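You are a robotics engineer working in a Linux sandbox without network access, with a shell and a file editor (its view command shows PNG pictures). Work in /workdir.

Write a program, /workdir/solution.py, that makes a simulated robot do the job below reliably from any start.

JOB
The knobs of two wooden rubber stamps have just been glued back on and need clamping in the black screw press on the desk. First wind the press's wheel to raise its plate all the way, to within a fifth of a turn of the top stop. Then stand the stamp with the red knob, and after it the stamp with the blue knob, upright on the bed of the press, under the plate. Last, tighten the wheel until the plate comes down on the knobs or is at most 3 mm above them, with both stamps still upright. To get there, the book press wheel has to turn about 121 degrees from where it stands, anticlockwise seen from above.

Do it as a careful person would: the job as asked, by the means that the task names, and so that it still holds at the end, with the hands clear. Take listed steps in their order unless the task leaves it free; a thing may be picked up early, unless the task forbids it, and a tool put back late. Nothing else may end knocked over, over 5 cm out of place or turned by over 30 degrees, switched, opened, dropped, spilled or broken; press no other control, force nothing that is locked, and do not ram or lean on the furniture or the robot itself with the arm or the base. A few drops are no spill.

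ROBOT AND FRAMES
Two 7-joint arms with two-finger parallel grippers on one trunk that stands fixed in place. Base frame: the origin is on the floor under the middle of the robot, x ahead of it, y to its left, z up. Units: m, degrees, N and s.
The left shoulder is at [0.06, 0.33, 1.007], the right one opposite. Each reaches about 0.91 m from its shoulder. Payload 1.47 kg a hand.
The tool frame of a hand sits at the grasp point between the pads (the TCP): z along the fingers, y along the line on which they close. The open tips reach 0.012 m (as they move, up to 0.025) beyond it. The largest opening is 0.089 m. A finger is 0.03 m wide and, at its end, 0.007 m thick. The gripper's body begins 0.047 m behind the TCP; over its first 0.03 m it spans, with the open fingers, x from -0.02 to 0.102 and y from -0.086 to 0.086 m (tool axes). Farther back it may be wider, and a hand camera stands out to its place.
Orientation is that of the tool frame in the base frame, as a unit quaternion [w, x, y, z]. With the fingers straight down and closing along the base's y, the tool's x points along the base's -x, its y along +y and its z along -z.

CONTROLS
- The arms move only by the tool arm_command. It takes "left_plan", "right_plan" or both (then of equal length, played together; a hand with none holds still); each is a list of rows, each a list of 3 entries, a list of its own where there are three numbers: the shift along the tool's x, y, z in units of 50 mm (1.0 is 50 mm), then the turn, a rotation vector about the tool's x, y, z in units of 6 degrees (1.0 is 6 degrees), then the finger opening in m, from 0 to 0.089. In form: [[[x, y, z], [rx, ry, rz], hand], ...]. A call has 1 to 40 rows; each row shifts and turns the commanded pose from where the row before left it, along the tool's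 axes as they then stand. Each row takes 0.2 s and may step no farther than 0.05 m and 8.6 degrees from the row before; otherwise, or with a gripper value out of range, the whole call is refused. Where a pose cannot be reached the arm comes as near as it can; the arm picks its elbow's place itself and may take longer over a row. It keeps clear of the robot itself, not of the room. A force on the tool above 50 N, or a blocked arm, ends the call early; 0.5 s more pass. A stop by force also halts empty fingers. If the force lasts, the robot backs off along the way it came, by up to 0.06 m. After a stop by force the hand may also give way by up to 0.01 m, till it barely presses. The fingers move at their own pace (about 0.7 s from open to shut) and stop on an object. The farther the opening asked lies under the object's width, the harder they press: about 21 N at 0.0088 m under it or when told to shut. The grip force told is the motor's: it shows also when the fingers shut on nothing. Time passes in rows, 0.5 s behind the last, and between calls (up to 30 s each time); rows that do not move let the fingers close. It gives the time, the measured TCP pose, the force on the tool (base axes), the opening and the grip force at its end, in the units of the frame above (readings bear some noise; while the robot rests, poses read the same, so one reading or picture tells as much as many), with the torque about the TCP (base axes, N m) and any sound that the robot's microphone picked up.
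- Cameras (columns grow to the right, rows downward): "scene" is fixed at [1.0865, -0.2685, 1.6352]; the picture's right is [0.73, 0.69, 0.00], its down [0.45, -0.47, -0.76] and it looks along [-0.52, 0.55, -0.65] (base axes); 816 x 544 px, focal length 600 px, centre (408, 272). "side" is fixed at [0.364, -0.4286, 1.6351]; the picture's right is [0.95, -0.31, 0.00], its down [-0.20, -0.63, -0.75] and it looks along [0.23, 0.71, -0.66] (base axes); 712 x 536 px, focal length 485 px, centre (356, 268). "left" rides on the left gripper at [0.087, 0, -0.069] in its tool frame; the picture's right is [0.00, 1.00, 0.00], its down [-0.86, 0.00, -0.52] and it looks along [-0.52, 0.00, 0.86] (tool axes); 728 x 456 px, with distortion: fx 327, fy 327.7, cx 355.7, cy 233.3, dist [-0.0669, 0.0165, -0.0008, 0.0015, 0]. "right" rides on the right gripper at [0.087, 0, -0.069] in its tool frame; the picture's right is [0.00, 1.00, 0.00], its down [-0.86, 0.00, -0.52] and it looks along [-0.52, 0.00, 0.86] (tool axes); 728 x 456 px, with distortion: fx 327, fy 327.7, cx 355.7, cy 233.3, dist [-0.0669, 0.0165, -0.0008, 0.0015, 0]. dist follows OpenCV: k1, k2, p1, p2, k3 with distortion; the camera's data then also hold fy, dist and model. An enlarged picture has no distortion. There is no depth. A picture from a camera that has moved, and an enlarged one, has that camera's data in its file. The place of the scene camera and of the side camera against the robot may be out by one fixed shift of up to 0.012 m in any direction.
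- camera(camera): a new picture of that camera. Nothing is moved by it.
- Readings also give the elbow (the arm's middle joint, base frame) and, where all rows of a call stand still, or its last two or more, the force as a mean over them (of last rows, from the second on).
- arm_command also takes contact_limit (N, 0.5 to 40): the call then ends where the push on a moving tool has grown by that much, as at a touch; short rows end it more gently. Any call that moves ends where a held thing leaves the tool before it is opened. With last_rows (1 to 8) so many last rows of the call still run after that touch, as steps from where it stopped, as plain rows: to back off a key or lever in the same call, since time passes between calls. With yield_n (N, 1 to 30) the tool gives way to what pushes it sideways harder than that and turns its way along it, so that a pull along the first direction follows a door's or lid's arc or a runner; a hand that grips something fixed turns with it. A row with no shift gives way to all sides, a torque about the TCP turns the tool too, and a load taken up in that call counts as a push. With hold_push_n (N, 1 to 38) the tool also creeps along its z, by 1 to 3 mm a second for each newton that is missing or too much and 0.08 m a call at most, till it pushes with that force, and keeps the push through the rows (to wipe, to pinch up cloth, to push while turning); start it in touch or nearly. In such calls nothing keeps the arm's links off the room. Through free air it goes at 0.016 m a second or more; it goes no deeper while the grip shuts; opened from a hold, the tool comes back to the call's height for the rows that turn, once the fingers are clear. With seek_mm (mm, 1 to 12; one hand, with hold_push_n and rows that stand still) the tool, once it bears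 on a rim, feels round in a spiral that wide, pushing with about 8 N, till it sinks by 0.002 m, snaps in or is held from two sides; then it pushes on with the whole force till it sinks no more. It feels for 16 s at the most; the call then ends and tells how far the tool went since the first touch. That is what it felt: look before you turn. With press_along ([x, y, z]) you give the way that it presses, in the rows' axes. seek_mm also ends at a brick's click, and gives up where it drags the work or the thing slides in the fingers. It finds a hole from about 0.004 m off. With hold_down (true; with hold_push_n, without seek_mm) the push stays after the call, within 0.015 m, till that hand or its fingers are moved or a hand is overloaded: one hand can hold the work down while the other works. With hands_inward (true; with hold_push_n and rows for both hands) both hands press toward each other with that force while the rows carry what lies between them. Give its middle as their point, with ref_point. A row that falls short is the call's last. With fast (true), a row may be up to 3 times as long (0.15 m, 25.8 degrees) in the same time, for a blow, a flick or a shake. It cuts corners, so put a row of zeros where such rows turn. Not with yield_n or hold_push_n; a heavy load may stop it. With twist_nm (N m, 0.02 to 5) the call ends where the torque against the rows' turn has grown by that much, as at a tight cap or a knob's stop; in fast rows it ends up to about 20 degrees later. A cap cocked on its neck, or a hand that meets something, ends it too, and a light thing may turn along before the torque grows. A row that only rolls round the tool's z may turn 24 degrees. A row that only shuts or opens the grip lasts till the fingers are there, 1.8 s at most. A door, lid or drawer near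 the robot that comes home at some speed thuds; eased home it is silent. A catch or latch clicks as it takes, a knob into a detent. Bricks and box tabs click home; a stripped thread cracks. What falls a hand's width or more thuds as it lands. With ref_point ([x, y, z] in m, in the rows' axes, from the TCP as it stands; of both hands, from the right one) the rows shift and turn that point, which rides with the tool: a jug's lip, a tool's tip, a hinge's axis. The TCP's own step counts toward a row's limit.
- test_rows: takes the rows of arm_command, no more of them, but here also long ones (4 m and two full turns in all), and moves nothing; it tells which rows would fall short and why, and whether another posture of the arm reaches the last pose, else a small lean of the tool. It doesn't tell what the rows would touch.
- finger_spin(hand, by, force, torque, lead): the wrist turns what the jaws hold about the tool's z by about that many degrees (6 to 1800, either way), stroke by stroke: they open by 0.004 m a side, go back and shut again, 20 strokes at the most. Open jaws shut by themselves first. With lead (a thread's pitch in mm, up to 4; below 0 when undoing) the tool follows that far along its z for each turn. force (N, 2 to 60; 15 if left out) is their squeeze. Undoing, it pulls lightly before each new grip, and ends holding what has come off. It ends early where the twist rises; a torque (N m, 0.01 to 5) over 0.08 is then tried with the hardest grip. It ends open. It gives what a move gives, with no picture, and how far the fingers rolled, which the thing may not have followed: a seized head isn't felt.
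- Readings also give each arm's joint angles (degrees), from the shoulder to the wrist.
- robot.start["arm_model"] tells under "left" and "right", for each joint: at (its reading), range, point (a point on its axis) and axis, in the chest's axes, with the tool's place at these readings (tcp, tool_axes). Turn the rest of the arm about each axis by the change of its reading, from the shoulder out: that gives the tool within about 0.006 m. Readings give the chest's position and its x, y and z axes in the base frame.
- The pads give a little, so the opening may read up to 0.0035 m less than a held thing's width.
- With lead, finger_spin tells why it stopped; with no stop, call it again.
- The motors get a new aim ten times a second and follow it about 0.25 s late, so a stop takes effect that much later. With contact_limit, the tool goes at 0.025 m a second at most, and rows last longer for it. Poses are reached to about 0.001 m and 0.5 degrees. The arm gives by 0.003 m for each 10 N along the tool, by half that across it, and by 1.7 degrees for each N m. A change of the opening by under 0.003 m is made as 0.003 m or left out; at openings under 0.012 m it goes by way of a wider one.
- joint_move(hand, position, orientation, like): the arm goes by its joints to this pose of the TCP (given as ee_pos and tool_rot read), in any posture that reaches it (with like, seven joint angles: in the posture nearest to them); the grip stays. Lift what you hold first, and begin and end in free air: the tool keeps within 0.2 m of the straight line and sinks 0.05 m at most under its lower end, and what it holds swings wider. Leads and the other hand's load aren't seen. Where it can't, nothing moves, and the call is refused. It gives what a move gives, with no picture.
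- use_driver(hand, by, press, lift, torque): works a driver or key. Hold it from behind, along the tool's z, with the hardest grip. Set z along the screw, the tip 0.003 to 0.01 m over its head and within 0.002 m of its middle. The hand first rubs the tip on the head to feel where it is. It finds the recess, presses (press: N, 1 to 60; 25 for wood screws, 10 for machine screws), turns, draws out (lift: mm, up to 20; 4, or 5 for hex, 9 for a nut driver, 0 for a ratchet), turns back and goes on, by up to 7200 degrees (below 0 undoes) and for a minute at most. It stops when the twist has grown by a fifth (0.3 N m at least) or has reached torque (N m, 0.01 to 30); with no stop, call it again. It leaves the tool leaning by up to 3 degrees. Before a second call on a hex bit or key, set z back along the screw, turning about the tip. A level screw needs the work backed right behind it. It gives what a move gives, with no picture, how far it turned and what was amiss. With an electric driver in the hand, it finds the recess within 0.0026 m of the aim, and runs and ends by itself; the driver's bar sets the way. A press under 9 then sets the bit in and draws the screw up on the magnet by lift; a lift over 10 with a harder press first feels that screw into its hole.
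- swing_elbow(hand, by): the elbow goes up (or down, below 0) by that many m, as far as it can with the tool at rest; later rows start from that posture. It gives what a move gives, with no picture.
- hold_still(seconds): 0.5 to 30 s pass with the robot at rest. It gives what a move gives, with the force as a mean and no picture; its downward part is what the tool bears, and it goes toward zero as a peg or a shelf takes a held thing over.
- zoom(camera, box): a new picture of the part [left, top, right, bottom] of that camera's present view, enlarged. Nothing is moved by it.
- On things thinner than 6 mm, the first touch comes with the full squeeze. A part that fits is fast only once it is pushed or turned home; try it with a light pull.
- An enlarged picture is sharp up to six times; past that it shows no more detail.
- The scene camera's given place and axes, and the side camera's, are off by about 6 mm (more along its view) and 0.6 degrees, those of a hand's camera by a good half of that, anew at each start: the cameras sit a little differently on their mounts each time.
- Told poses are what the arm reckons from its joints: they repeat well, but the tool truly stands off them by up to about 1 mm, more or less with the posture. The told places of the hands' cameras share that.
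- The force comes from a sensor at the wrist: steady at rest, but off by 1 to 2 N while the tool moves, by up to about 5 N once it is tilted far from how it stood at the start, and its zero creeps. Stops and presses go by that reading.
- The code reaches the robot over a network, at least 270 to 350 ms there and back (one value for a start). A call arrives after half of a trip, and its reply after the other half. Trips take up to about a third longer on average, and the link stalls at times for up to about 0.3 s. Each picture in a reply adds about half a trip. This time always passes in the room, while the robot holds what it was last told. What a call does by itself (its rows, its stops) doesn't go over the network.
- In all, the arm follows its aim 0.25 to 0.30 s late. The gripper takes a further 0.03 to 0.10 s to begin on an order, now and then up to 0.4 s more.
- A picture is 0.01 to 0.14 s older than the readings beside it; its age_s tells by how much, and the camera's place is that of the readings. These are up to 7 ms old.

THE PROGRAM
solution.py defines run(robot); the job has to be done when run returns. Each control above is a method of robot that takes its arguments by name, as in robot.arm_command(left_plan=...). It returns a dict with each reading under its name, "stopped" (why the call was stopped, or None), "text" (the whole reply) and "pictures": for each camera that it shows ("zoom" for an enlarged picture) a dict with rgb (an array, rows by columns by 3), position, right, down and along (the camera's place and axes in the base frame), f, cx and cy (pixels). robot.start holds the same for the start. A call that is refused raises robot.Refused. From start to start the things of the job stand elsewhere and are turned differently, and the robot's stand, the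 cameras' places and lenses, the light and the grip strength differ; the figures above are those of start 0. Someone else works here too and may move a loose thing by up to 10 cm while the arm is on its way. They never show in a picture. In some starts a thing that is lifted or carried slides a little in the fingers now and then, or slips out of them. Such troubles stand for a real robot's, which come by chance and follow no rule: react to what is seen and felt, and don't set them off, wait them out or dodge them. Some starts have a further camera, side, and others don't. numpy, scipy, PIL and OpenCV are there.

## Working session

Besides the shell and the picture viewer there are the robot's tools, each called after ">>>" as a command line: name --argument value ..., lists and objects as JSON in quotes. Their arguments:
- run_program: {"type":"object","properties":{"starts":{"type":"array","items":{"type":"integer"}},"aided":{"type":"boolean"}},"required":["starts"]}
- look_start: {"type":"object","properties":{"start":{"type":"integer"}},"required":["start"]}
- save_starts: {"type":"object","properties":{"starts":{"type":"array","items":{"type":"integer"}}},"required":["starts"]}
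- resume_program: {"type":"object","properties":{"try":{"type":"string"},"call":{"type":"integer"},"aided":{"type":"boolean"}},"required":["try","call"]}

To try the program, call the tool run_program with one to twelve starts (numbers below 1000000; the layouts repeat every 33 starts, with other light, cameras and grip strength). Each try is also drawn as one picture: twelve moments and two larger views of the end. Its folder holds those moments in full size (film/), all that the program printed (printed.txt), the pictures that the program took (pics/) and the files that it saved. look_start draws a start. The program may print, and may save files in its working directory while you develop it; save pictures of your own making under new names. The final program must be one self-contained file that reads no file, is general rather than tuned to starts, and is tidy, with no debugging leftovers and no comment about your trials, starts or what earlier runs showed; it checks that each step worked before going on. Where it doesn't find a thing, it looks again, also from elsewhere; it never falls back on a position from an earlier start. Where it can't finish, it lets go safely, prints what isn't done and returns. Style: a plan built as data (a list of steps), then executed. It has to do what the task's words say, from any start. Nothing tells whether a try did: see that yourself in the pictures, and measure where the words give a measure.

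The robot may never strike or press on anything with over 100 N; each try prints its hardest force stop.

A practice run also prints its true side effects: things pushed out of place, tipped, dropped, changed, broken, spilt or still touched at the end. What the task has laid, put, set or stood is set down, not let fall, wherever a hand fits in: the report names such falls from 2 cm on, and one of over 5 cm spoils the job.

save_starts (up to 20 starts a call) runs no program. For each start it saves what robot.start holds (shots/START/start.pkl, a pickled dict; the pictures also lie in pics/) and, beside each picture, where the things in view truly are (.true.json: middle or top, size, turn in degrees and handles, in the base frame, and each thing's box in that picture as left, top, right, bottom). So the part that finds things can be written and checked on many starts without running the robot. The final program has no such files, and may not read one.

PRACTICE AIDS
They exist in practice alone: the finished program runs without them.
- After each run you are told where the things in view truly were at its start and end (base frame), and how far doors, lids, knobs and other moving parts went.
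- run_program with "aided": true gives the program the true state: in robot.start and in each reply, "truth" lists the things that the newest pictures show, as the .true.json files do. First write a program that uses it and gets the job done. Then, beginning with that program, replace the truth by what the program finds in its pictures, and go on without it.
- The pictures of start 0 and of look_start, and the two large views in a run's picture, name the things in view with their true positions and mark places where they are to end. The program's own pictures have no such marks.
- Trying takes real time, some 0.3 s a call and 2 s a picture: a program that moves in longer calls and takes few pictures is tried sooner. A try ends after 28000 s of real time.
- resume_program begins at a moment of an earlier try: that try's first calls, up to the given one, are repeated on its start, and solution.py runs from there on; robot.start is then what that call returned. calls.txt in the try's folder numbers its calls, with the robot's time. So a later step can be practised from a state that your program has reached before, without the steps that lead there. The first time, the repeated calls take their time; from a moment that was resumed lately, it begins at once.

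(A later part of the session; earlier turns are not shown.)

```bash
cd /workdir && ls -la . parts && cat parts/a_head.py parts/c_arm.py
```

```text
.:
total 92
drwxr-xr-x  8 agent agent  4096 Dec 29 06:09 .
drwxr-xr-x 22 root  root   4096 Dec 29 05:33 ..
-rw-r--r--  1 agent agent  1511 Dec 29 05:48 cam.py
-rw-r--r--  1 agent agent  2392 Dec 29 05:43 kin.py
-rw-r--r--  1 agent agent  2261 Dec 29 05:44 lib0.py
-rw-r--r--  1 agent agent   789 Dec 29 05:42 mont.py
-rw-r--r--  1 agent agent   730 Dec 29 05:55 nulltest.py
drwxr-xr-x  2 agent agent  4096 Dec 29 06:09 parts
drwxr-xr-x  2 agent agent  4096 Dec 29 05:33 pics
-rw-r--r--  1 agent agent  1930 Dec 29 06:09 plantest.py
drwxr-xr-x  7 agent agent  4096 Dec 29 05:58 runs
drwxr-xr-x 35 agent agent  4096 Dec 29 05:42 shots
-rw-r--r--  1 agent agent 31535 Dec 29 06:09 solution.py
drwxr-xr-x  3 agent agent  4096 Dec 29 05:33 start0
-rw-r--r--  1 agent agent   487 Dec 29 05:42 summ.py
drwxr-xr-x  2 agent agent  4096 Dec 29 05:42 view

parts:
total 48
drwxr-xr-x 2 agent agent  4096 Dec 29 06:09 .
drwxr-xr-x 8 agent agent  4096 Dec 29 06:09 ..
-rw-r--r-- 1 agent agent  5736 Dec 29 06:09 a_head.py
-rw-r--r-- 1 agent agent 11490 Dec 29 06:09 c_arm.py
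-rw-r--r-- 1 agent agent  5201 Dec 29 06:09 d_paths.py
-rw-r--r-- 1 agent agent  7476 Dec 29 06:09 e_job.py
-rw-r--r-- 1 agent agent  1632 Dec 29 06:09 z_aided.py
"""Clamp two rubber stamps in a screw press.

The press is found by fitting its outline to the pictures, the stamps by the
outline of their coloured knobs.  Every move is first played through on a
model of the arm.  PLAN, at the end, lists the steps.

Units are m, degrees and N.  The press frame has its origin on the desk under
the screw, x towards the back of the press and z up.
"""
import cv2
import numpy as np
from scipy import ndimage, optimize
from scipy.spatial.transform import Rotation

UP = np.array([0.0, 0.0, 1.0])

# The press.
BED = (0.13, 0.19)              # half depth, half width
BED_TOP = 0.025
PLATE = (0.12, 0.14)
PLATE_UNDER = 0.126             # at the top stop
PLATE_THICK = 0.014
PITCH = 0.025                   # travel of the plate in one turn
WHEEL_RADIUS = 0.11
WHEEL_Z = 0.291
CRANK_GRIP_Z = 0.342
CRANK_TOP = 0.362
RAISE_TURN = 121.0              # anticlockwise, as the job says

# A stamp: height over its foot and radius, up the knob.
KNOB = np.array([[0.021, 0.0078], [0.043, 0.006], [0.061, 0.0138], [0.075, 0.012], [0.078, 0.003]])
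STAMP_HEIGHT = 0.078
BLOCK_RADIUS = 0.034
BLOCK_TOP = 0.021
KNOB_GRIP_Z = 0.056

# The hand.
WIDE, AJAR, SHUT = 0.089, 0.056, 0.0
KNOB_AHEAD = 0.011              # a knob is held this far beyond the TCP
STROKE = 35.0                   # the wheel's turn between two grips


class Trouble(Exception):
    """A step did not work."""


# ---------------------------------------------------------------- geometry

def unit(v):
    return v / np.linalg.norm(v, axis=-1, keepdims=True)


def wrap(angle):
    return (angle + 180.0) % 360.0 - 180.0


def heading(angle):
    """Level unit vector(s) in the direction of angle."""
    a = np.radians(angle)
    return np.stack([np.cos(a), np.sin(a), np.zeros_like(a)], -1)


def bearing(v):
    return np.degrees(np.arctan2(v[..., 1], v[..., 0]))


def yawed(angle):
    """Rotation(s) about the vertical."""
    x = heading(angle)
    return np.stack([x, heading(angle + 90.0), np.broadcast_to(UP, x.shape)], -1)


def tool_axes(azimuth, dip):
    """Fingers along azimuth and dip below level, closing level, camera on top."""
    azimuth, dip = np.broadcast_arrays(azimuth, dip)
    ahead, d = heading(azimuth), np.radians(dip)[..., None]
    z = np.cos(d) * ahead - np.sin(d) * UP
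    x = np.sin(d) * ahead + np.cos(d) * UP
    return np.stack([x, np.cross(z, x), z], -1)


def turn_between(a, b):
    """Rotation vector(s) in a's axes, in radians, from a to b."""
    return Rotation.from_matrix(np.swapaxes(a, -1, -2) @ b).as_rotvec()


def between(start, end, step, turn):
    """The poses that lead from start to end in even steps."""
    (p0, r0), (p1, r1) = start, end
    spin = turn_between(r0, r1)
    need = max(np.linalg.norm(p1 - p0, axis=-1).max() / step,
               np.degrees(np.linalg.norm(spin, axis=-1).max()) / turn)
    n = max(1, int(np.ceil(need)))
    return [(p0 + (p1 - p0) * k / n, r0 @ Rotation.from_rotvec(spin * k / n).as_matrix())
            for k in range(1, n + 1)]


class Press:
    """Where the press stands, and how its wheel and plate stand."""

    def __init__(self, origin, yaw, drop=RAISE_TURN / 360.0 * PITCH, crank=None):
        self.origin, self.yaw = np.array(origin, float), float(yaw)
        self.drop = drop        # of the plate below the top stop
        self.crank = crank      # its direction from the screw, in the press frame

    def world(self, points):
        return self.origin + np.asarray(points, float) @ yawed(self.yaw).T

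    def local(self, points):
        return (points - self.origin) @ yawed(self.yaw)

    def crank_at(self, angle, z=CRANK_GRIP_Z):
        return self.world(WHEEL_RADIUS * heading(angle) + z * UP)

    def solids(self, crank=True):
        """Upright prisms: x, y, half depth, half width, corner radius, bottom, top."""
        under = PLATE_UNDER - self.drop
        solids = [(0, 0, *BED, 0, 0, BED_TOP),
                  (0, 0, *PLATE, 0, under, under + PLATE_THICK),
                  (0, 0, 0, 0.165, 0.027, 0, 0.23),
                  (0, 0, 0, 0, WHEEL_RADIUS + 0.01, WHEEL_Z - 0.01, WHEEL_Z + 0.012)]
        if crank and self.crank is None:
            solids.append((0, 0, 0, 0, WHEEL_RADIUS + 0.015, WHEEL_Z, CRANK_TOP))
        elif crank:
            solids.append((*WHEEL_RADIUS * heading(self.crank)[:2], 0, 0, 0.015, WHEEL_Z, CRANK_TOP))
        return solids


class Stamp:
    """A stamp's place: the middle of its foot, and its axis from foot to knob."""

    def __init__(self, foot, axis=UP):
        self.foot, self.axis = np.array(foot, float), unit(np.array(axis, float))

    def at(self, height):
        return self.foot + height * self.axis

    @property
    def tilt(self):
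        return np.degrees(np.arccos(np.clip(self.axis[2], -1, 1)))

    def solids(self, press):
        x, y, z = press.local(self.foot)
        if self.tilt < 20:
            return [(x, y, 0, 0, BLOCK_RADIUS, 0, z + BLOCK_TOP), (x, y, 0, 0, 0.015, 0, z + STAMP_HEIGHT)]
        parts = [(press.local(self.at(height)), radius) for height, radius in ((0.01, 0.034), (0.06, 0.02))]
        return [(p[0], p[1], 0, 0, radius, 0, p[2] + 0.018) for p, radius in parts]


def distance_to(solids, points):
    """Distance of points (press frame) from the nearest prism or the desk."""
    nearest = points[..., 2].copy()
    for x, y, depth, width, radius, bottom, top in solids:
        dx, dy = np.abs(points[..., 0] - x) - depth, np.abs(points[..., 1] - y) - width
        side = np.hypot(np.maximum(dx, 0), np.maximum(dy, 0)) - radius
        rise = np.maximum(bottom - points[..., 2], points[..., 2] - top)
        np.minimum(nearest, np.hypot(np.maximum(side, 0), np.maximum(rise, 0)), out=nearest)
    return nearest


# ---------------------------------------------------------------- the arms

def hand_balls(opening):
    """The hand as balls in the tool frame: x, y, z, radius."""
    y = opening / 2
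    pair = [(0.009, y + 0.004, 0.017, 0.006), (-0.009, y + 0.004, 0.017, 0.006),
            (0.009, y + 0.006, -0.005, 0.007), (-0.009, y + 0.006, -0.005, 0.007),
            (0, y + 0.015, -0.028, 0.014), (0, y + 0.028, -0.048, 0.014),
            (0.003, 0.025, -0.074, 0.025), (0, 0.025, -0.11, 0.033),
            (-0.046, 0.01, -0.097, 0.014), (-0.046, 0.01, -0.116, 0.014)]
    middle = [(0.003, 0, -0.074, 0.025), (0.087, 0, -0.086, 0.024), (0.055, 0, -0.112, 0.012),
              (0, 0, -0.16, 0.042), (0, 0, -0.21, 0.042), (0, 0, -0.25, 0.048)]
    return np.array(pair + [(x, -y, z, r) for x, y, z, r in pair] + middle)


class Arm:
    """Kinematics of one arm, for many postures at a time."""

    LINK_RADII = np.array([0.07, 0.075, 0.07, 0.06, 0.055, 0.075])

    def __init__(self, start, side):
        model = start["arm_model"][side]
        chest, axes = np.array(start["chest position"]), np.array(start["chest axes"])
        self.zero = np.array(model["at"])
        self.low, self.high = np.array(model["range"], float).T
        self.points = np.array(model["point"]) @ axes + chest
        self.axes = unit(np.array(model["axis"]) @ axes)
        self.tcp = np.array(model["tcp"]) @ axes + chest
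        self.tool = Rotation.from_matrix((np.array(model["tool_axes"]) @ axes).T).as_matrix()
        self.shoulder = self.points[0]
        self.cross = np.cross(np.eye(3), self.axes[:, None])

    def forward(self, q):
        """TCP, tool axes, and a point and the axis of each joint."""
        angles = np.radians(q - self.zero)
        turn, shift = np.tile(np.eye(3), (len(q), 1, 1)), np.zeros((len(q), 3))
        points, axes = [], []
        for point, axis, k, a in zip(self.points, self.axes, self.cross, angles.T):
            points.append(turn @ point + shift)
            axes.append(turn @ axis)
            turn = turn @ (np.eye(3) + np.sin(a)[:, None, None] * k + (1 - np.cos(a))[:, None, None] * (k @ k))
            shift = points[-1] - turn @ point
        return turn @ self.tcp + shift, turn @ self.tool, np.stack(points, 1), np.stack(axes, 1)

    def solve(self, q, pose, rounds):
        """Go to pose with the least joint motion, as the arm does; gives the postures and their miss."""
        for left in range(rounds, -1, -1):
            tcp, tool, points, axes = self.forward(q)
            miss = np.hstack([pose[0] - tcp, 0.15 * np.cross(tool, pose[1], axis=-2).sum(-1)])
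            if left == 0:
                return q, np.linalg.norm(miss, axis=1) + 0.01 * np.linalg.norm(tool - pose[1], axis=(1, 2))
            jac = np.concatenate([np.cross(axes, tcp[:, None] - points), 0.3 * axes], 2)
            gain = np.linalg.solve(jac.transpose(0, 2, 1) @ jac + 1e-4 * np.eye(6), miss[..., None])
            step = np.degrees(jac @ gain)[..., 0]
            step *= 25 / np.maximum(25, np.abs(step).max(1, keepdims=True))
            q = np.clip(q + step, self.low, self.high)

    def slack(self, q):
        """Degrees to the nearest joint limit or to the stretched elbow."""
        return np.minimum(np.minimum(q - self.low, self.high - q).min(1), q[:, 3] - 27)

    def balls(self, q, opening):
        """Middles of the balls of the links and of the hand."""
        tcp, tool, points, axes = self.forward(q)
        elbow, wrist = points[:, 3], points[:, 4]
        back = axes[:, 4] * np.sign(((elbow - wrist) * axes[:, 4]).sum(1))[:, None]
        links = [(points[:, 0] + points[:, 2]) / 2, elbow] + [wrist + s * back for s in (0.26, 0.17, 0.09, 0)]
        return np.stack(links, 1), tcp[:, None] + hand_balls(opening)[:, :3] @ tool.transpose(0, 2, 1)

    def postures(self, point, count, rng):
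        """Random postures that face point, to start solving from."""
        q = rng.uniform([-60, -20, -80, 50, -120, -70, -120], [60, 90, 80, 150, 120, 90, 120], (count, 7))
        q[:, 0] += np.sign(self.axes[0, 2]) * bearing(point - self.shoulder)
        flipped = rng.random(count) < 0.3
        q[flipped, 4] = wrap(q[flipped, 4] + 180)
        q[flipped, 6] = wrap(q[flipped, 6] + 180)
        return np.clip(q, self.low, self.high)


class Room:
    """What one arm has to keep clear of."""

    def __init__(self, press, solids, arm, other):
        self.press, self.arm = press, arm
        links, hand = other.arm.balls(other.joints[None], WIDE)
        balls = zip(press.local(np.vstack([links[0], hand[0, -5:]])), [*Arm.LINK_RADII, *[0.09] * 5])
        posts = zip(press.local(np.array([np.zeros(3), other.arm.shoulder])), (0.06, 0.08), (2.0, 0.35))
        self.solids = (solids + [(x, y, 0, 0, r, z - r, z + r) for (x, y, z), r in balls]
                       + [(x, y, 0, 0, r, 0, top) for (x, y, _), r, top in posts])

    def clearance(self, q, opening):
        """The least room round the links, and round the hand."""
        links, hand = self.arm.balls(q, opening)
        radii = hand_balls(opening)[:, 3]
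        for_links = (distance_to(self.solids, self.press.local(links)) - Arm.LINK_RADII).min(1)
        for_hand = (distance_to(self.solids, self.press.local(hand)) - radii).min(1)
        outer = np.concatenate([links[:, -1:], hand[:, [0, 5, 10, 15, -5, -3, -1]]], 1)
        column = np.minimum(outer[..., 2:], self.arm.shoulder[2]) * UP + self.arm.shoulder * (1 - UP)
        own = np.minimum(np.linalg.norm(outer - column, axis=2), np.linalg.norm(outer - links[:, :1], axis=2))
        return np.minimum(for_links, own.min(1) - 0.15), for_hand

    def rate(self, q, path):
        """Cost of following each of a batch of paths from the postures q; infinite if it can't be done.

        A path is a list of (positions, tool axes, opening, points of the load in the tool frame).
        """
        cost, live = np.zeros(len(q)), np.arange(len(q))
        least = np.full((len(q), 3), np.inf)
        for before, (p, r, opening, load) in zip(path[:1] + path, path):
            steps = between((before[0][live], before[1][live]), (p[live], r[live]), 0.03, 9)
            keep = np.arange(len(live))
            for step_p, step_r in steps:
                pose = step_p[keep], step_r[keep]
                after, miss = self.arm.solve(q, pose, 2)
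                links, hand = self.clearance(after, opening)
                if load is not None:
                    held = self.press.local(pose[0][:, None] + load[live] @ pose[1].transpose(0, 2, 1))
                    hand = np.minimum(hand, distance_to(self.solids, held).min(1))
                move, slack = np.abs(after - q).max(1), self.arm.slack(after)
                least[live] = np.minimum(least[live], np.stack([slack, links, hand], 1))
                cost[live] += (move / 40) ** 2
                fine = (miss < 0.003) & (move < 30) & (slack > 5) & (links > 0.005) & (hand > 0.002)
                cost[live[~fine]] = np.inf
                q, live, keep = after[fine], live[fine], keep[fine]
                if not len(live):
                    return cost
        tight = np.clip(1 - least / [30, 0.05, 0.02], 0, 1)
        return cost + (tight ** 2) @ [3, 2, 3]

    def route(self, start, goal, opening, rng):
        """Postures that lead by straight joint moves from start to goal, the last included."""
        def clear(a, b):
            share = np.linspace(0, 1, 25)[:, None, None]
            links, hand = self.clearance((a + share * (b - a)).reshape(-1, 7), opening)
            room = np.minimum(links, hand).reshape(25, -1)
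            return room.min(0) > np.minimum(0.035, 0.8 * np.minimum(room[0], room[-1]))

        if clear(start[None], goal[None])[0]:
            return [goal]
        spread = rng.uniform(10, 60, (400, 1))
        vias = start + rng.random((400, 1)) * (goal - start) + spread * rng.normal(size=(400, 7))
        vias = vias[self.arm.slack(vias) > 10]
        vias = vias[np.minimum(*self.clearance(vias, opening)) > 0.06]
        if len(vias):
            vias = vias[clear(start[None], vias) & clear(vias, goal[None])]
        if not len(vias):
            return None
        length = np.linalg.norm(vias - start, axis=1) + np.linalg.norm(vias - goal, axis=1)
        return [vias[np.argmin(length)], goal]


class Hand:
    """Commands for one hand, and its latest readings."""

    def __init__(self, robot, side):
        self.robot, self.side, self.arm = robot, side, Arm(robot.start, side)
        self.opening = WIDE
        self.read(robot.start)
        self.aim = self.pose

    def read(self, reply):
        w, x, y, z = reply[self.side + "_tool_rot"]
        self.pose = np.array(reply[self.side + "_ee_pos"]), Rotation.from_quat([x, y, z, w]).as_matrix()
        self.joints = np.array(reply[self.side + "_joint angles"])
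        self.force = np.array(reply[self.side + "_force"])
        self.width = reply[self.side + "_grip_width"]
        self.stopped = reply["stopped"]

    def picture(self):
        return Picture(self.robot.camera(camera=self.side)["pictures"][self.side])

    def follow(self, poses, opening=None, step=0.03, turn=7.0, **limits):
        """Go straight from pose to pose; False if the call was stopped on the way."""
        self.opening = self.opening if opening is None else opening
        rows, (p, r) = [], self.aim
        for pose in poses:
            for next_p, next_r in between((p, r), pose[:2], step, turn):
                rows.append([(r.T @ (next_p - p) / 0.05).tolist(),
                             (np.degrees(turn_between(r, next_r)) / 6).tolist(), self.opening])
                p, r = next_p, next_r
        for first in range(0, len(rows), 40):
            self.read(self.robot.arm_command(**{self.side + "_plan": rows[first:first + 40]}, **limits))
            if self.stopped:
                self.aim = self.pose
                return False
        self.aim = p, r
        if np.linalg.norm(self.pose[0] - p) > 0.015 or np.linalg.norm(turn_between(self.pose[1], r)) > 0.1:
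            self.aim = self.pose
            raise Trouble("the arm fell short of its aim")
        return True

    def move(self, poses, opening=None, **how):
        """Like follow, for a way that has to be free."""
        if not self.follow(poses, opening, **how):
            raise Trouble("the hand was stopped: " + self.stopped)

    def shift(self, by, **how):
        return self.follow([(self.aim[0] + by, self.aim[1])], **how)

    def grip(self, opening):
        self.follow([self.aim], opening)

    def swing(self, goal):
        """A straight joint move to the posture goal, in short legs."""
        start = self.joints
        legs = int(np.ceil(np.abs(goal - start).max() / 75))
        for leg in range(1, legs + 1):
            q = start + (goal - start) * leg / legs
            tcp, tool, _, _ = self.arm.forward(q[None])
            x, y, z, w = Rotation.from_matrix(tool[0]).as_quat().tolist()
            try:
                self.read(self.robot.joint_move(hand=self.side, position=tcp[0].tolist(),
                                                orientation=[w, x, y, z], like=q.tolist()))
            except self.robot.Refused as why:
                raise Trouble(f"a joint move was refused: {why}") from why
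            self.aim = self.pose if self.stopped else (tcp[0], tool[0])
            if self.stopped or np.abs(self.joints - q).max() > 20:
                raise Trouble("a joint move did not reach its posture")
```

```bash
cd /workdir && cat parts/d_paths.py parts/e_job.py parts/z_aided.py plantest.py cam.py mont.py
```

```text
# ---------------------------------------------------------------- paths

def crank_pose(press, angle, azimuth, dip):
    tool = tool_axes(azimuth, dip)
    return press.crank_at(angle) - 0.003 * tool[..., 2], tool


def stroke_poses(press, shoulder, start, end, way):
    """Poses for one stroke of the crank.  The hand turns with it, so the crank can't roll in the fingers."""
    middle = (start + end) / 2
    azimuth = bearing(press.crank_at(middle) - shoulder) + way["aside"]
    angles = np.linspace(start, end, 1 + int(np.ceil(max(abs(end - start), 1) / 6)))
    return [crank_pose(press, a, azimuth + a - middle, way["dip"]) for a in angles]


def over_crank(pose):
    """The pose from which the open fingers come down round the crank."""
    return pose[0] + 0.05 * UP - 0.03 * pose[1][..., 2], pose[1]


def winding_path(press, shoulder, turn, way):
    marks = press.crank + np.linspace(0, turn, 1 + int(np.ceil(abs(turn) / STROKE)))
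    poses = [pose for start, end in zip(marks, marks[1:]) for pose in stroke_poses(press, shoulder, start, end, way)]
    return [(*pose, AJAR, None) for pose in [over_crank(poses[0])] + poses + [over_crank(poses[-1])]]


def slot_depth(dip):
    """How far inside the plate's edge a held knob gets before the gripper's body nears that edge."""
    d = np.radians(dip)
    return (0.047 + KNOB_AHEAD) * np.cos(d) - 0.027 * np.sin(d) - 0.005


def carrying_path(press, stamp, way):
    """Take the stamp by its knob and stand it at way["spot"] (press frame), facing way["facing"].

    The poses are: look, over, grip, lifted, carried, lowered, entered, stood, drawn back, away.
    """
    grasp = tool_axes(0.0, way["dip"]) @ yawed(way["roll"])
    if stamp.tilt < 20:
        frame = yawed(way["azimuth"])
    else:
        down = unit(stamp.axis * stamp.axis[2] - UP)
        frame = np.stack([down, np.cross(stamp.axis, down), stamp.axis], -1)
    taken, stood = frame @ grasp, yawed(press.yaw + way["facing"]) @ grasp
    ahead = heading(press.yaw + way["facing"])
    hold = way["hold"][:, None]
    grip = stamp.at(KNOB_GRIP_Z) - hold * taken[..., 2]
    end = press.world(way["spot"]) + KNOB_GRIP_Z * UP - hold * stood[..., 2]
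    entry = end + 0.007 * UP - way["run_in"][:, None] * ahead
    level = press.origin[2] + KNOB_GRIP_Z + way["height"][:, None] - hold * stood[..., 2:, 2]
    ring = [BLOCK_RADIUS * heading(a) + z * UP for a in np.arange(0.0, 360, 60) for z in (0, BLOCK_TOP)]
    load = (np.array(ring + [0.05 * UP, STAMP_HEIGHT * UP]) - KNOB_GRIP_Z * UP) @ grasp + hold[:, None] * UP
    back = end - (way["run_in"][:, None] + 0.01) * ahead
    return [(grip + 0.075 * UP - 0.04 * taken[..., 2], taken, WIDE, None),
            (grip + 0.045 * UP, taken, AJAR, None),
            (grip, taken, AJAR, None),
            (grip * (1 - UP) + level * UP, taken, 0.028, None),
            (entry * (1 - UP) + level * UP, stood, 0.028, load),
            (entry, stood, 0.028, load),
            (end + 0.007 * UP, stood, 0.028, load),
            (end, stood, AJAR, None),
            (back, stood, AJAR, None),
            (back + 0.08 * UP - 0.03 * stood[..., 2], stood, AJAR, None)]


def ways_into_press(press, count, rng, side, taken):
    """Random ways to carry a standing stamp to the given side of the bed, and how little each is liked."""
    dip, azimuth = rng.uniform(13, 20, count), rng.uniform(-55, 55, count)
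    y = side * rng.uniform(-0.02, 0.09, count)
    depth = slot_depth(dip)
    way = {"dip": dip, "roll": np.zeros(count), "azimuth": press.yaw + azimuth, "facing": np.zeros(count),
           "spot": np.stack([depth - PLATE[0], y, np.full(count, BED_TOP)], 1), "run_in": depth + 0.055,
           "height": rng.choice([0.035, 0.035, 0.06, 0.1], count), "hold": np.full(count, KNOB_AHEAD)}
    dislike = (azimuth / 45) ** 2 + ((y - 0.05 * side) / 0.025) ** 2 + (dip - 13) / 7 + 50 * (way["height"] - 0.035)
    if taken is not None:
        dislike[np.abs(y - taken) < 0.08] = np.inf
    return way, dislike


def ways_onto_desk(press, count, rng, stamp, shoulder, aim, other):
    """Random ways to stand a stamp, upright or fallen, on the desk near aim (press frame)."""
    spot = aim + rng.normal(size=(count, 3)) * [0.015, 0.05, 0]
    spot[:, 0] = np.clip(spot[:, 0], -0.23, -0.185)
    fallen = stamp.tilt >= 20
    dip = rng.uniform(20, 65, count) if fallen else rng.uniform(30, 85, count)
    towards = bearing(press.world(spot) - shoulder) - press.yaw
    way = {"dip": dip, "roll": rng.choice([0.0, 180.0], count), "facing": towards + rng.uniform(-80, 80, count),
           "azimuth": bearing(stamp.foot - shoulder) + rng.uniform(-80, 80, count),
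           "spot": spot, "run_in": np.zeros(count), "hold": np.full(count, 0.016 if fallen else 0.005),
           "height": rng.choice([0.03, 0.05, 0.1] if fallen else [0.02, 0.05, 0.1], count)}
    dislike = np.linalg.norm(spot - aim, axis=1) / 0.03 + 30 * way["height"] + ((dip - (30 if fallen else 60)) / 25) ** 2
    if other is not None:
        dislike[np.linalg.norm(spot[:, :2] - press.local(other.foot)[:2], axis=1) < 0.11] = np.inf
    return way, dislike


def pick(way, index):
    return {name: value[index] for name, value in way.items()}


# ---------------------------------------------------------------- the job

class Job:
    def __init__(self, robot):
        self.robot = robot
        self.hands = [Hand(robot, "left"), Hand(robot, "right")]
        self.rng = np.random.default_rng(0)
        self.press = None
        self.stamps = {}

    # Getting about.

    def room(self, hand, but=None):
        """What hand has to keep clear of; but names the crank or a stamp that it is to touch."""
        solids = self.press.solids(crank=but != "crank")
        for colour, stamp in self.stamps.items():
            if colour != but and stamp is not None:
                solids += stamp.solids(self.press)
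        return Room(self.press, solids, hand.arm, self.hands[hand is self.hands[0]])

    def best_way(self, hand, room, ways, path_of, count=600, tries=3):
        """The best of some random ways and postures: (way, first posture), or None."""
        for _ in range(tries):
            way, dislike = ways(count)
            first = path_of(way)[0]
            q = hand.arm.postures(first[0].mean(0), count, self.rng)
            q[::5] = hand.joints
            q, miss = hand.arm.solve(q, first, 30)
            fine = np.flatnonzero((miss < 0.001) & (hand.arm.slack(q) > 8) & np.isfinite(dislike))
            if len(fine):
                cost = room.rate(q[fine], path_of(pick(way, fine))) + dislike[fine]
                cost += np.linalg.norm(q[fine] - hand.joints, axis=1) / 250
                if np.isfinite(cost.min()):
                    best = fine[np.argmin(cost)]
                    return pick(way, [best]), q[best]
            count *= 2
        return None

    def travel(self, hand, goal):
        """Bring the empty hand to the posture goal through free air."""
        room = self.room(hand)
        for _ in range(4):
            route = room.route(hand.joints, goal, hand.opening, self.rng)
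            if route is not None:
                for q in route:
                    hand.swing(q)
                return
        raise Trouble("no free way was found for the arm")

    def park(self, hand):
        """Fold the arm high and near its shoulder, a little outward."""
        outward = np.sign(hand.arm.shoulder[1] * hand.arm.axes[0, 2])
        goal = np.array([15 * outward, -30, 0, 75, 0, 105, np.clip(hand.joints[6], -150, 150)])
        if np.abs(goal - hand.joints).max() > 3:
            self.travel(hand, goal)

    def go_to(self, hand, poses_of):
        """Bring the hand to the best of some random poses; False if none can be reached."""
        def ways(count):
            p, r, dislike = poses_of(count)
            return {"p": p, "r": r}, dislike

        found = self.best_way(hand, self.room(hand), ways, lambda way: [(way["p"], way["r"], WIDE, None)], 200)
        if found is not None:
            self.travel(hand, found[1])
            if hand.opening != WIDE:
                hand.grip(WIDE)
        return found is not None

    # The wheel.

    def take_crank(self, turn):
        """Bring the open fingers round the crank, in a posture that is good for the whole turn."""
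        hand, press, rng = self.hands[0], self.press, self.rng

        def ways(count):
            way = {"dip": rng.uniform(20, 45, count), "aside": rng.uniform(-15, 15, count)}
            return way, ((way["dip"] - 28) / 15) ** 2 + (way["aside"] / 15) ** 2

        found = self.best_way(hand, self.room(hand, "crank"), ways,
                              lambda way: winding_path(press, hand.arm.shoulder, turn, way), 400)
        if found is None:
            raise Trouble("the crank is out of reach")
        way = pick(found[0], 0)
        self.travel(hand, found[1])
        first = stroke_poses(press, hand.arm.shoulder, press.crank, press.crank + np.sign(turn) * STROKE, way)[0]
        hand.move([over_crank(first)], WIDE)
        self.sight_crank(hand)
        first = stroke_poses(press, hand.arm.shoulder, press.crank, press.crank + np.sign(turn) * STROKE, way)[0]
        hand.move([first], AJAR, contact_limit=8)
        return way

    def leave_crank(self):
        hand = self.hands[0]
        hand.grip(AJAR)
        hand.move([over_crank(hand.aim)])

    def stroke(self, turn, way, limit):
        """Grip the crank anew and turn it; gives how far it went and the push that it took."""
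        hand, press = self.hands[0], self.press
        poses = stroke_poses(press, hand.arm.shoulder, press.crank, press.crank + turn, way)
        hand.move(poses[:1], AJAR)
        hand.grip(SHUT)
        if not 0.016 < hand.width < 0.03:
            raise Trouble("the crank is not between the fingers")
        start = press.crank
        hand.follow(poses[1:], contact_limit=limit)
        press.crank += wrap(bearing(press.local(hand.pose[0] + 0.003 * hand.pose[1][:, 2])) - press.crank)
        push = -np.sign(turn) * hand.force @ heading(press.yaw + press.crank + 90)
        stopped = hand.stopped
        hand.grip(AJAR)
        self.sight_crank(hand)
        press.drop -= (press.crank - start) / 360 * PITCH
        print("stroke", turn, press.crank - start, push, stopped)
        return press.crank - start, push, stopped

    def raise_plate(self):
        way = self.take_crank(RAISE_TURN + 35)
        for turn in [30, 30, 30, 30, 35]:
            _, _, stopped = self.stroke(turn, way, 16)
            if stopped:
                break
        self.press.drop = 0
        self.leave_crank()

    def tighten(self):
        way = self.take_crank(-360)
        for turn in [-35] * 9 + [-15] * 3:
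            _, _, stopped = self.stroke(turn, way, 16)
            if stopped:
                break
        self.leave_crank()
        self.park(self.hands[0])

    # The stamps.

    def carry(self, hand, colour, way):
        path = [(p[0], r[0]) for p, r, _, _ in carrying_path(self.press, self.stamps[colour], way)]
        look, over, grip, lifted, carried, lowered, entered, stood, back, away = path
        hand.move([over], AJAR)
        hand.move([grip], contact_limit=5)
        hand.grip(SHUT)
        hand.picture()
        hand.move([lifted], step=0.015)
        hand.picture()
        hand.move([carried, lowered], step=0.02, turn=4)
        hand.picture()
        hand.move([entered], contact_limit=5)
        hand.follow([(stood[0] - 0.006 * UP, stood[1])], step=0.003, contact_limit=2.5)
        print("stood", hand.pose[0] - stood[0])
        hand.picture()
        hand.grip(AJAR)
        hand.move([back, away], step=0.02)
        self.stamps[colour] = Stamp(self.press.world(way["spot"][0]))

    def stand_stamp(self, colour, side):
        hand, press = self.hands[0], self.press
        for _ in range(5):
            stamp = self.stamps[colour]
            other = self.stamps["blue" if colour == "red" else "red"]
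            taken = press.local(other.foot)[1] if press.local(other.foot)[0] > -BED[0] and press.local(other.foot)[2] > 0.01 else None
            found = self.best_way(hand, self.room(hand, colour), lambda n: ways_into_press(press, n, self.rng, side, taken),
                                  lambda way: carrying_path(press, stamp, way), 1000)
            if found is None:
                raise Trouble("no way")
            print(found)
            self.travel(hand, found[1])
            hand.grip(WIDE)
            self.sight_stamp(hand, colour)
            if np.linalg.norm(self.stamps[colour].foot - stamp.foot) < 0.01:
                self.carry(hand, colour, found[0])
                return

class Picture:
    def __init__(self,d): pass
np.set_printoptions(precision=4,suppress=True,linewidth=200)
NAMES={'red':'sold stamp','blue':'paid stamp'}
def thing(r,name):
    for t in r['truth']:
        if t['name']==name: return t
def true_press(t):
    o=np.array(t['pivot'])-[0,0,.291]; a=bearing(np.array(t['handles'][0])-o)
    return Press(o,round(float(wrap(a-(270-t['now'])))/5)*5,t['now']/360*PITCH,270-t['now'])
def find_press(self):
    self.press=true_press(thing(self.robot.start,'book press wheel'))
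    self.hands.sort(key=lambda h:np.linalg.norm(h.arm.shoulder-self.press.origin))
    for c,n in NAMES.items(): self.stamps[c]=Stamp([*thing(self.robot.start,n)['centre'][:2],.76])
    self.park(self.hands[1])
def sight_crank(self,hand):
    r=self.robot.camera(camera=hand.side); t=thing(r,'book press wheel')
    print('   crank believed %.1f true %.1f now %.1f'%(self.press.crank,270-t['now'],t['now']),[(x['centre'],x['tilt'],x['foot_top_z']) for x in r['truth'] if 'stamp' in x['name']]); self.press.crank=270-t['now']
def sight_stamp(self,hand,c):
    t=thing(self.robot.camera(camera=hand.side),NAMES[c]); print('   stamp',t)
    self.stamps[c]=Stamp([*t['centre'][:2],t['foot_top_z'][0]])
Job.find_press,Job.sight_crank,Job.sight_stamp=find_press,sight_crank,sight_stamp
_read=Hand.read
def read(self,r):
    _read(self,r); print(r['time_s'],self.side[0],self.pose[0],'F',self.force,'w',self.width,'q',self.joints.round(),(self.stopped or '')[:150])
Hand.read=read
def run(robot):
    job=Job(robot); job.find_press(); job.raise_plate(); job.stand_stamp('red',1); job.stand_stamp('blue',-1); job.tighten()
import pickle,json,glob,time,sys
from solution import *
import solution
Hand.read=solution._read
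class Fake:
    def __init__(s,n):
        s.start=pickle.load(open(f'shots/{n}/start.pkl','rb')); th={}
        for f in glob.glob(f'shots/{n}/pics/*.true.json'):
            for t in json.load(open(f))['things']: th[t['name']]=t
        s.start['truth']=list(th.values())
def swing(self,q): self.joints=q
Hand.swing=swing
for n in map(int,sys.argv[1:]):
    job=Job(Fake(n)); job.find_press(); hand=job.hands[0]; press=job.press; rng=job.rng
    def ways(count):
        way = {"dip": rng.uniform(20, 45, count), "aside": rng.uniform(-15, 15, count)}
        return way, ((way["dip"] - 28) / 15) ** 2 + (way["aside"] / 15) ** 2
    print('start',n,hand.side,press.origin,press.yaw,[press.local(s.foot).round(3) for s in job.stamps.values()])
    def show(name,f,t,room,pf):
        if f is None: print('   ',name,'NONE'); return
        job.travel(hand,f[1])
        print('   ',name,'%.1fs'%(time.time()-t),'cost %.1f'%room.rate(f[1][None],pf(f[0]))[0],{k:np.round(v[0],3).tolist() for k,v in f[0].items() if k in('dip','aside','azimuth','spot','height')},f[1].round())
    t=time.time(); room=job.room(hand,'crank'); pf=lambda w:winding_path(press,hand.arm.shoulder,156,w); show('raise',job.best_way(hand,room,ways,pf,400),t,room,pf)
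    press.crank=270.; press.drop=0; taken=None
    for c,side in(('red',1),('blue',-1)):
        t=time.time(); room=job.room(hand,c); pf=lambda w:carrying_path(press,job.stamps[c],w)
        f=job.best_way(hand,room,lambda k:ways_into_press(press,k,rng,side,taken),pf,1000); show(c,f,t,room,pf)
        spot=f[0]['spot'][0] if f else np.array([-.076,.05*side,.025])
        job.stamps[c]=Stamp(press.world(spot)); taken=spot[1]
    t=time.time(); room=job.room(hand,'crank'); pf=lambda w:winding_path(press,hand.arm.shoulder,-350,w); show('tight',job.best_way(hand,room,ways,pf,400),t,room,pf)
import numpy as np, cv2, json
np.set_printoptions(precision=4,suppress=True,linewidth=170)
class Cam:
    def __init__(s,d):
        if isinstance(d,str):
            rgb=cv2.imread(d)[...,::-1]; d=json.load(open(d[:-3]+'json')); d['rgb']=rgb
        s.rgb=np.ascontiguousarray(d['rgb']); s.o=np.array(d['position'],float); s.R=np.array([d['right'],d['down'],d['along']],float)
        u,_,v=np.linalg.svd(s.R); s.R=u@v
        s.K=np.array([[d['f'],0,d['cx']],[0,d.get('fy',d['f']),d['cy']],[0,0,1.]]); s.D=np.array(d.get('dist',[0]*5),float)
    def proj(s,P):
        P=np.asarray(P,float).reshape(-1,3); c=(P-s.o)@s.R.T
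        return cv2.projectPoints(c,np.zeros(3),np.zeros(3),s.K,s.D)[0][:,0]
    def ray(s,uv):
        n=cv2.undistortPoints(np.array(uv,float).reshape(-1,1,2),s.K,s.D)[:,0]
        d=np.c_[n,np.ones(len(n))]@s.R; return d/np.linalg.norm(d,axis=1)[:,None]
    def onz(s,uv,z):
        d=s.ray(uv); return s.o+d*((z-s.o[2])/d[:,2])[:,None]
def tri(obs):
    A=np.zeros((3,3));b=np.zeros(3)
    for c,uv in obs:
        d=c.ray(uv)[0]; M=np.eye(3)-np.outer(d,d); A+=M;b+=M@c.o
    p=np.linalg.solve(A,b); return p,[np.round(c.proj(p)[0]-uv,1) for c,uv in obs]
def rectify(c,o,u,v,nu,nv,res):
    g=np.array(o)+res*(np.arange(nu)[None,:,None]*np.array(u)+np.arange(nv)[:,None,None]*np.array(v))
    uv=c.proj(g.reshape(-1,3)).reshape(nv,nu,2).astype(np.float32)
    return cv2.remap(c.rgb,uv[...,0],uv[...,1],cv2.INTER_CUBIC)
def bright(im,g=.6): return (255*(im/255.)**g).astype(np.uint8)
import sys,cv2,numpy as np
def mont(files,out,cols=3,w=600,labels=None):
    ims=[]
    for i,f in enumerate(files):
        im=cv2.imread(f) if isinstance(f,str) else f
        h=int(im.shape[0]*w/im.shape[1]); im=cv2.resize(im,(w,h),interpolation=cv2.INTER_AREA if w<im.shape[1] else cv2.INTER_CUBIC)
        cv2.putText(im,labels[i] if labels else (f[-34:] if isinstance(f,str) else str(i)),(5,18),0,0.55,(0,255,255),1)
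        ims.append(im)
    H=max(i.shape[0] for i in ims)
    ims=[np.pad(i,((0,H-i.shape[0]),(0,0),(0,0))) for i in ims]
    while len(ims)%cols: ims.append(np.zeros_like(ims[0]))
    cv2.imwrite(out,np.vstack([np.hstack(ims[i:i+cols]) for i in range(0,len(ims),cols)]))
if __name__=='__main__':
    mont(sys.argv[4:],sys.argv[1],int(sys.argv[2]),int(sys.argv[3]))
```

View /workdir/start0/pics/000_scene.png

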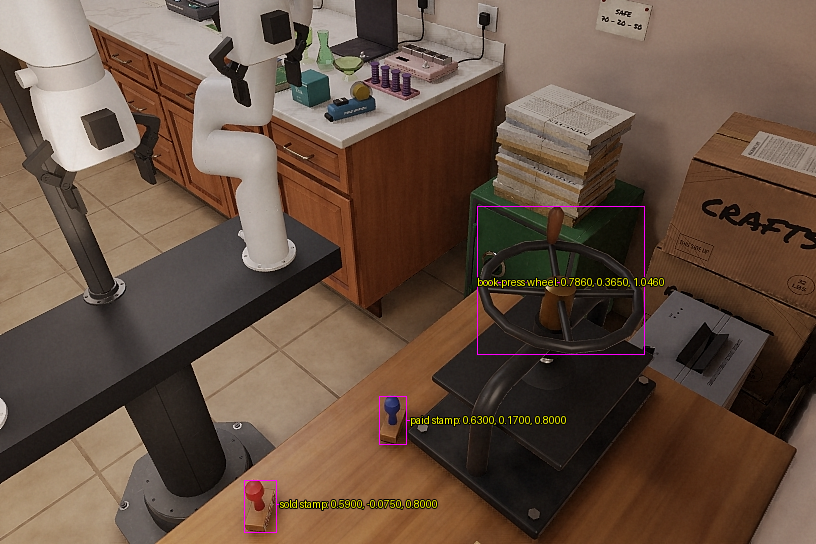

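>>> run_program --starts '[0]' --aided true

```text
start 0: the program crashed; ended at 134 s after 72 calls; force stops 0; side effects: none; picture: runs/008_start0/film.png
truly, at the start (base frame, m): book press wheel middle [0.786, 0.365, 1.046], turned to 140.5 degrees (shut 0.0, open 1425.0); sold stamp middle [0.59, -0.075, 0.8], turned 127.0 degrees; paid stamp middle [0.63, 0.17, 0.8], turned -64.0 degrees
truly, at the end (base frame, m): book press wheel middle [0.79, 0.354, 1.046], turned to 0.0 degrees (shut 0.0, open 1425.0); sold stamp middle [0.711, 0.407, 0.826], turned 131.0 degrees; paid stamp middle [0.71, 0.291, 0.826], turned -61.0 degrees; book press platen middle [0.79, 0.36, 0.893], slid to 0.0 (shut 0.0, open 0.099); backup disc middle [0.952, 0.04, 0.825], turned 90.0 degrees
truly, parts that move: book press wheel turns from 0 (shut) to 1425 (open) degrees: 140.5 at the start, 0 to 140.7 on the way, 0 at the end; book press platen slides from 0 (shut) to 99 (open) mm: 9.8 at the start, 0 to 9.8 on the way, 0 at the end; typewriter z key slides from 0 (shut) to 5 (open) mm: -0 at the start, -0 to -0 on the way, -0 at the end; typewriter a key slides from 0 (shut) to 5 (open) mm: -0 at the start, -0 to -0 on the way, -0 at the end; typewriter x key slides from 0 (shut) to 5 (open) mm: -0 at the start, -0 to -0 on the way, -0 at the end; typewriter q key slides from 0 (shut) to 5 (open) mm: -0 at the start, -0 to -0 on the way, -0 at the end; typewriter s key slides from 0 (shut) to 5 (open) mm: -0 at the start, -0 to -0 on the way, -0 at the end; typewriter c key slides from 0 (shut) to 5 (open) mm: -0 at the start, -0 to -0 on the way, -0 at the end
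t_top_z': [0.76, 0.84]}
102.4 l [0.6197 0.1704 0.8641] F [-0.1  0.1 -0.1] w 0.056 q [-102.  -60.  120.  140.    8.  -53.   52.] 
105.0 l [0.6198 0.1708 0.8195] F [-0.1  0.   0. ] w 0.056 q [-105.  -68.  125.  136.   12.  -56.   55.] 
107.0 l [0.6198 0.1707 0.8195] F [-0.1  0.1  0.1] w 0.0272 q [-105.  -68.  125.  136.   12.  -56.   55.] 
108.9 l [0.6194 0.1711 0.8543] F [ 0.1  0.1 -0.6] w 0.0272 q [-103.  -62.  121.  139.    8.  -54.   53.] 
111.8 l [0.6047 0.2906 0.8518] F [ 0.2  0.4 -0.4] w 0.0272 q [-118.  -64.  119.  145.   -1.  -70.   56.] 
117.0 l [0.6998 0.291  0.8519] F [ 0.3  0.3 -0.4] w 0.0272 q [-128.  -67.  120.  125.   -6.  -59.   58.] 
118.8 l [0.7001 0.2907 0.8451] F [0.3 0.2 0.4] w 0.0272 q [-128.  -68.  121.  124.   -5.  -59.   58.] stopped in row 5 (left hand): the force on the tool changed by as much as was asked; the commanded pose now lies on the row's line, as far along as th
stood [-0.0003 -0.      0.0005]
120.5 l [0.7    0.2907 0.845 ] F [0.  0.1 0.1] w 0.056 q [-128.  -68.  121.  124.   -5.  -59.   58.] 
123.5 l [0.5667 0.2907 0.9346] F [0.  0.2 0. ] w 0.056 q [-104.  -48.  102.  156.  -13.  -64.   52.] 
126.4 l [0.5569 0.4959 1.2824] F [-0.1  0.4  0.2] w 0.056 q [-65. -26.  43. 141.   6. -38.  28.] 
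128.7 l [0.4701 0.7888 1.1683] F [ 0.4  0.  -0.1] w 0.056 q [-33.  -5. -11. 126.  20. -11.  11.] 
131.0 l [0.3756 0.9035 1.1002] F [-0.3  0.2  0.5] w 0.056 q [  7.  16. -71. 111.  41.  15. -14.] 
133.9 l [0.7631 0.2504 1.1708] F [0.1 0.1 0.1] w 0.056 q [ 66.  29. -70.  93.  37.  24. -12.] 
Traceback (most recent call last):
  File "solution.py", line 681, in run
    job=Job(robot); job.find_press(); job.raise_plate(); job.stand_stamp('red',1); job.stand_stamp('blue',-1); job.tighten()
                                                                                                               ~~~~~~~~~~~^^
  File "solution.py", line 607, in tighten
    way = self.take_crank(-360)
  File "solution.py", line 565, in take_crank
    self.travel(hand, found[1])
    ~~~~~~~~~~~^^^^^^^^^^^^^^^^
  File "solution.py", line 526, in travel
    hand.swing(q)
    ~~~~~~~~~~^^^
  File "solution.py", line 378, in swing
    raise Trouble("a joint move did not reach its posture")
<run_path>.Trouble: a joint move did not reach its posture
```

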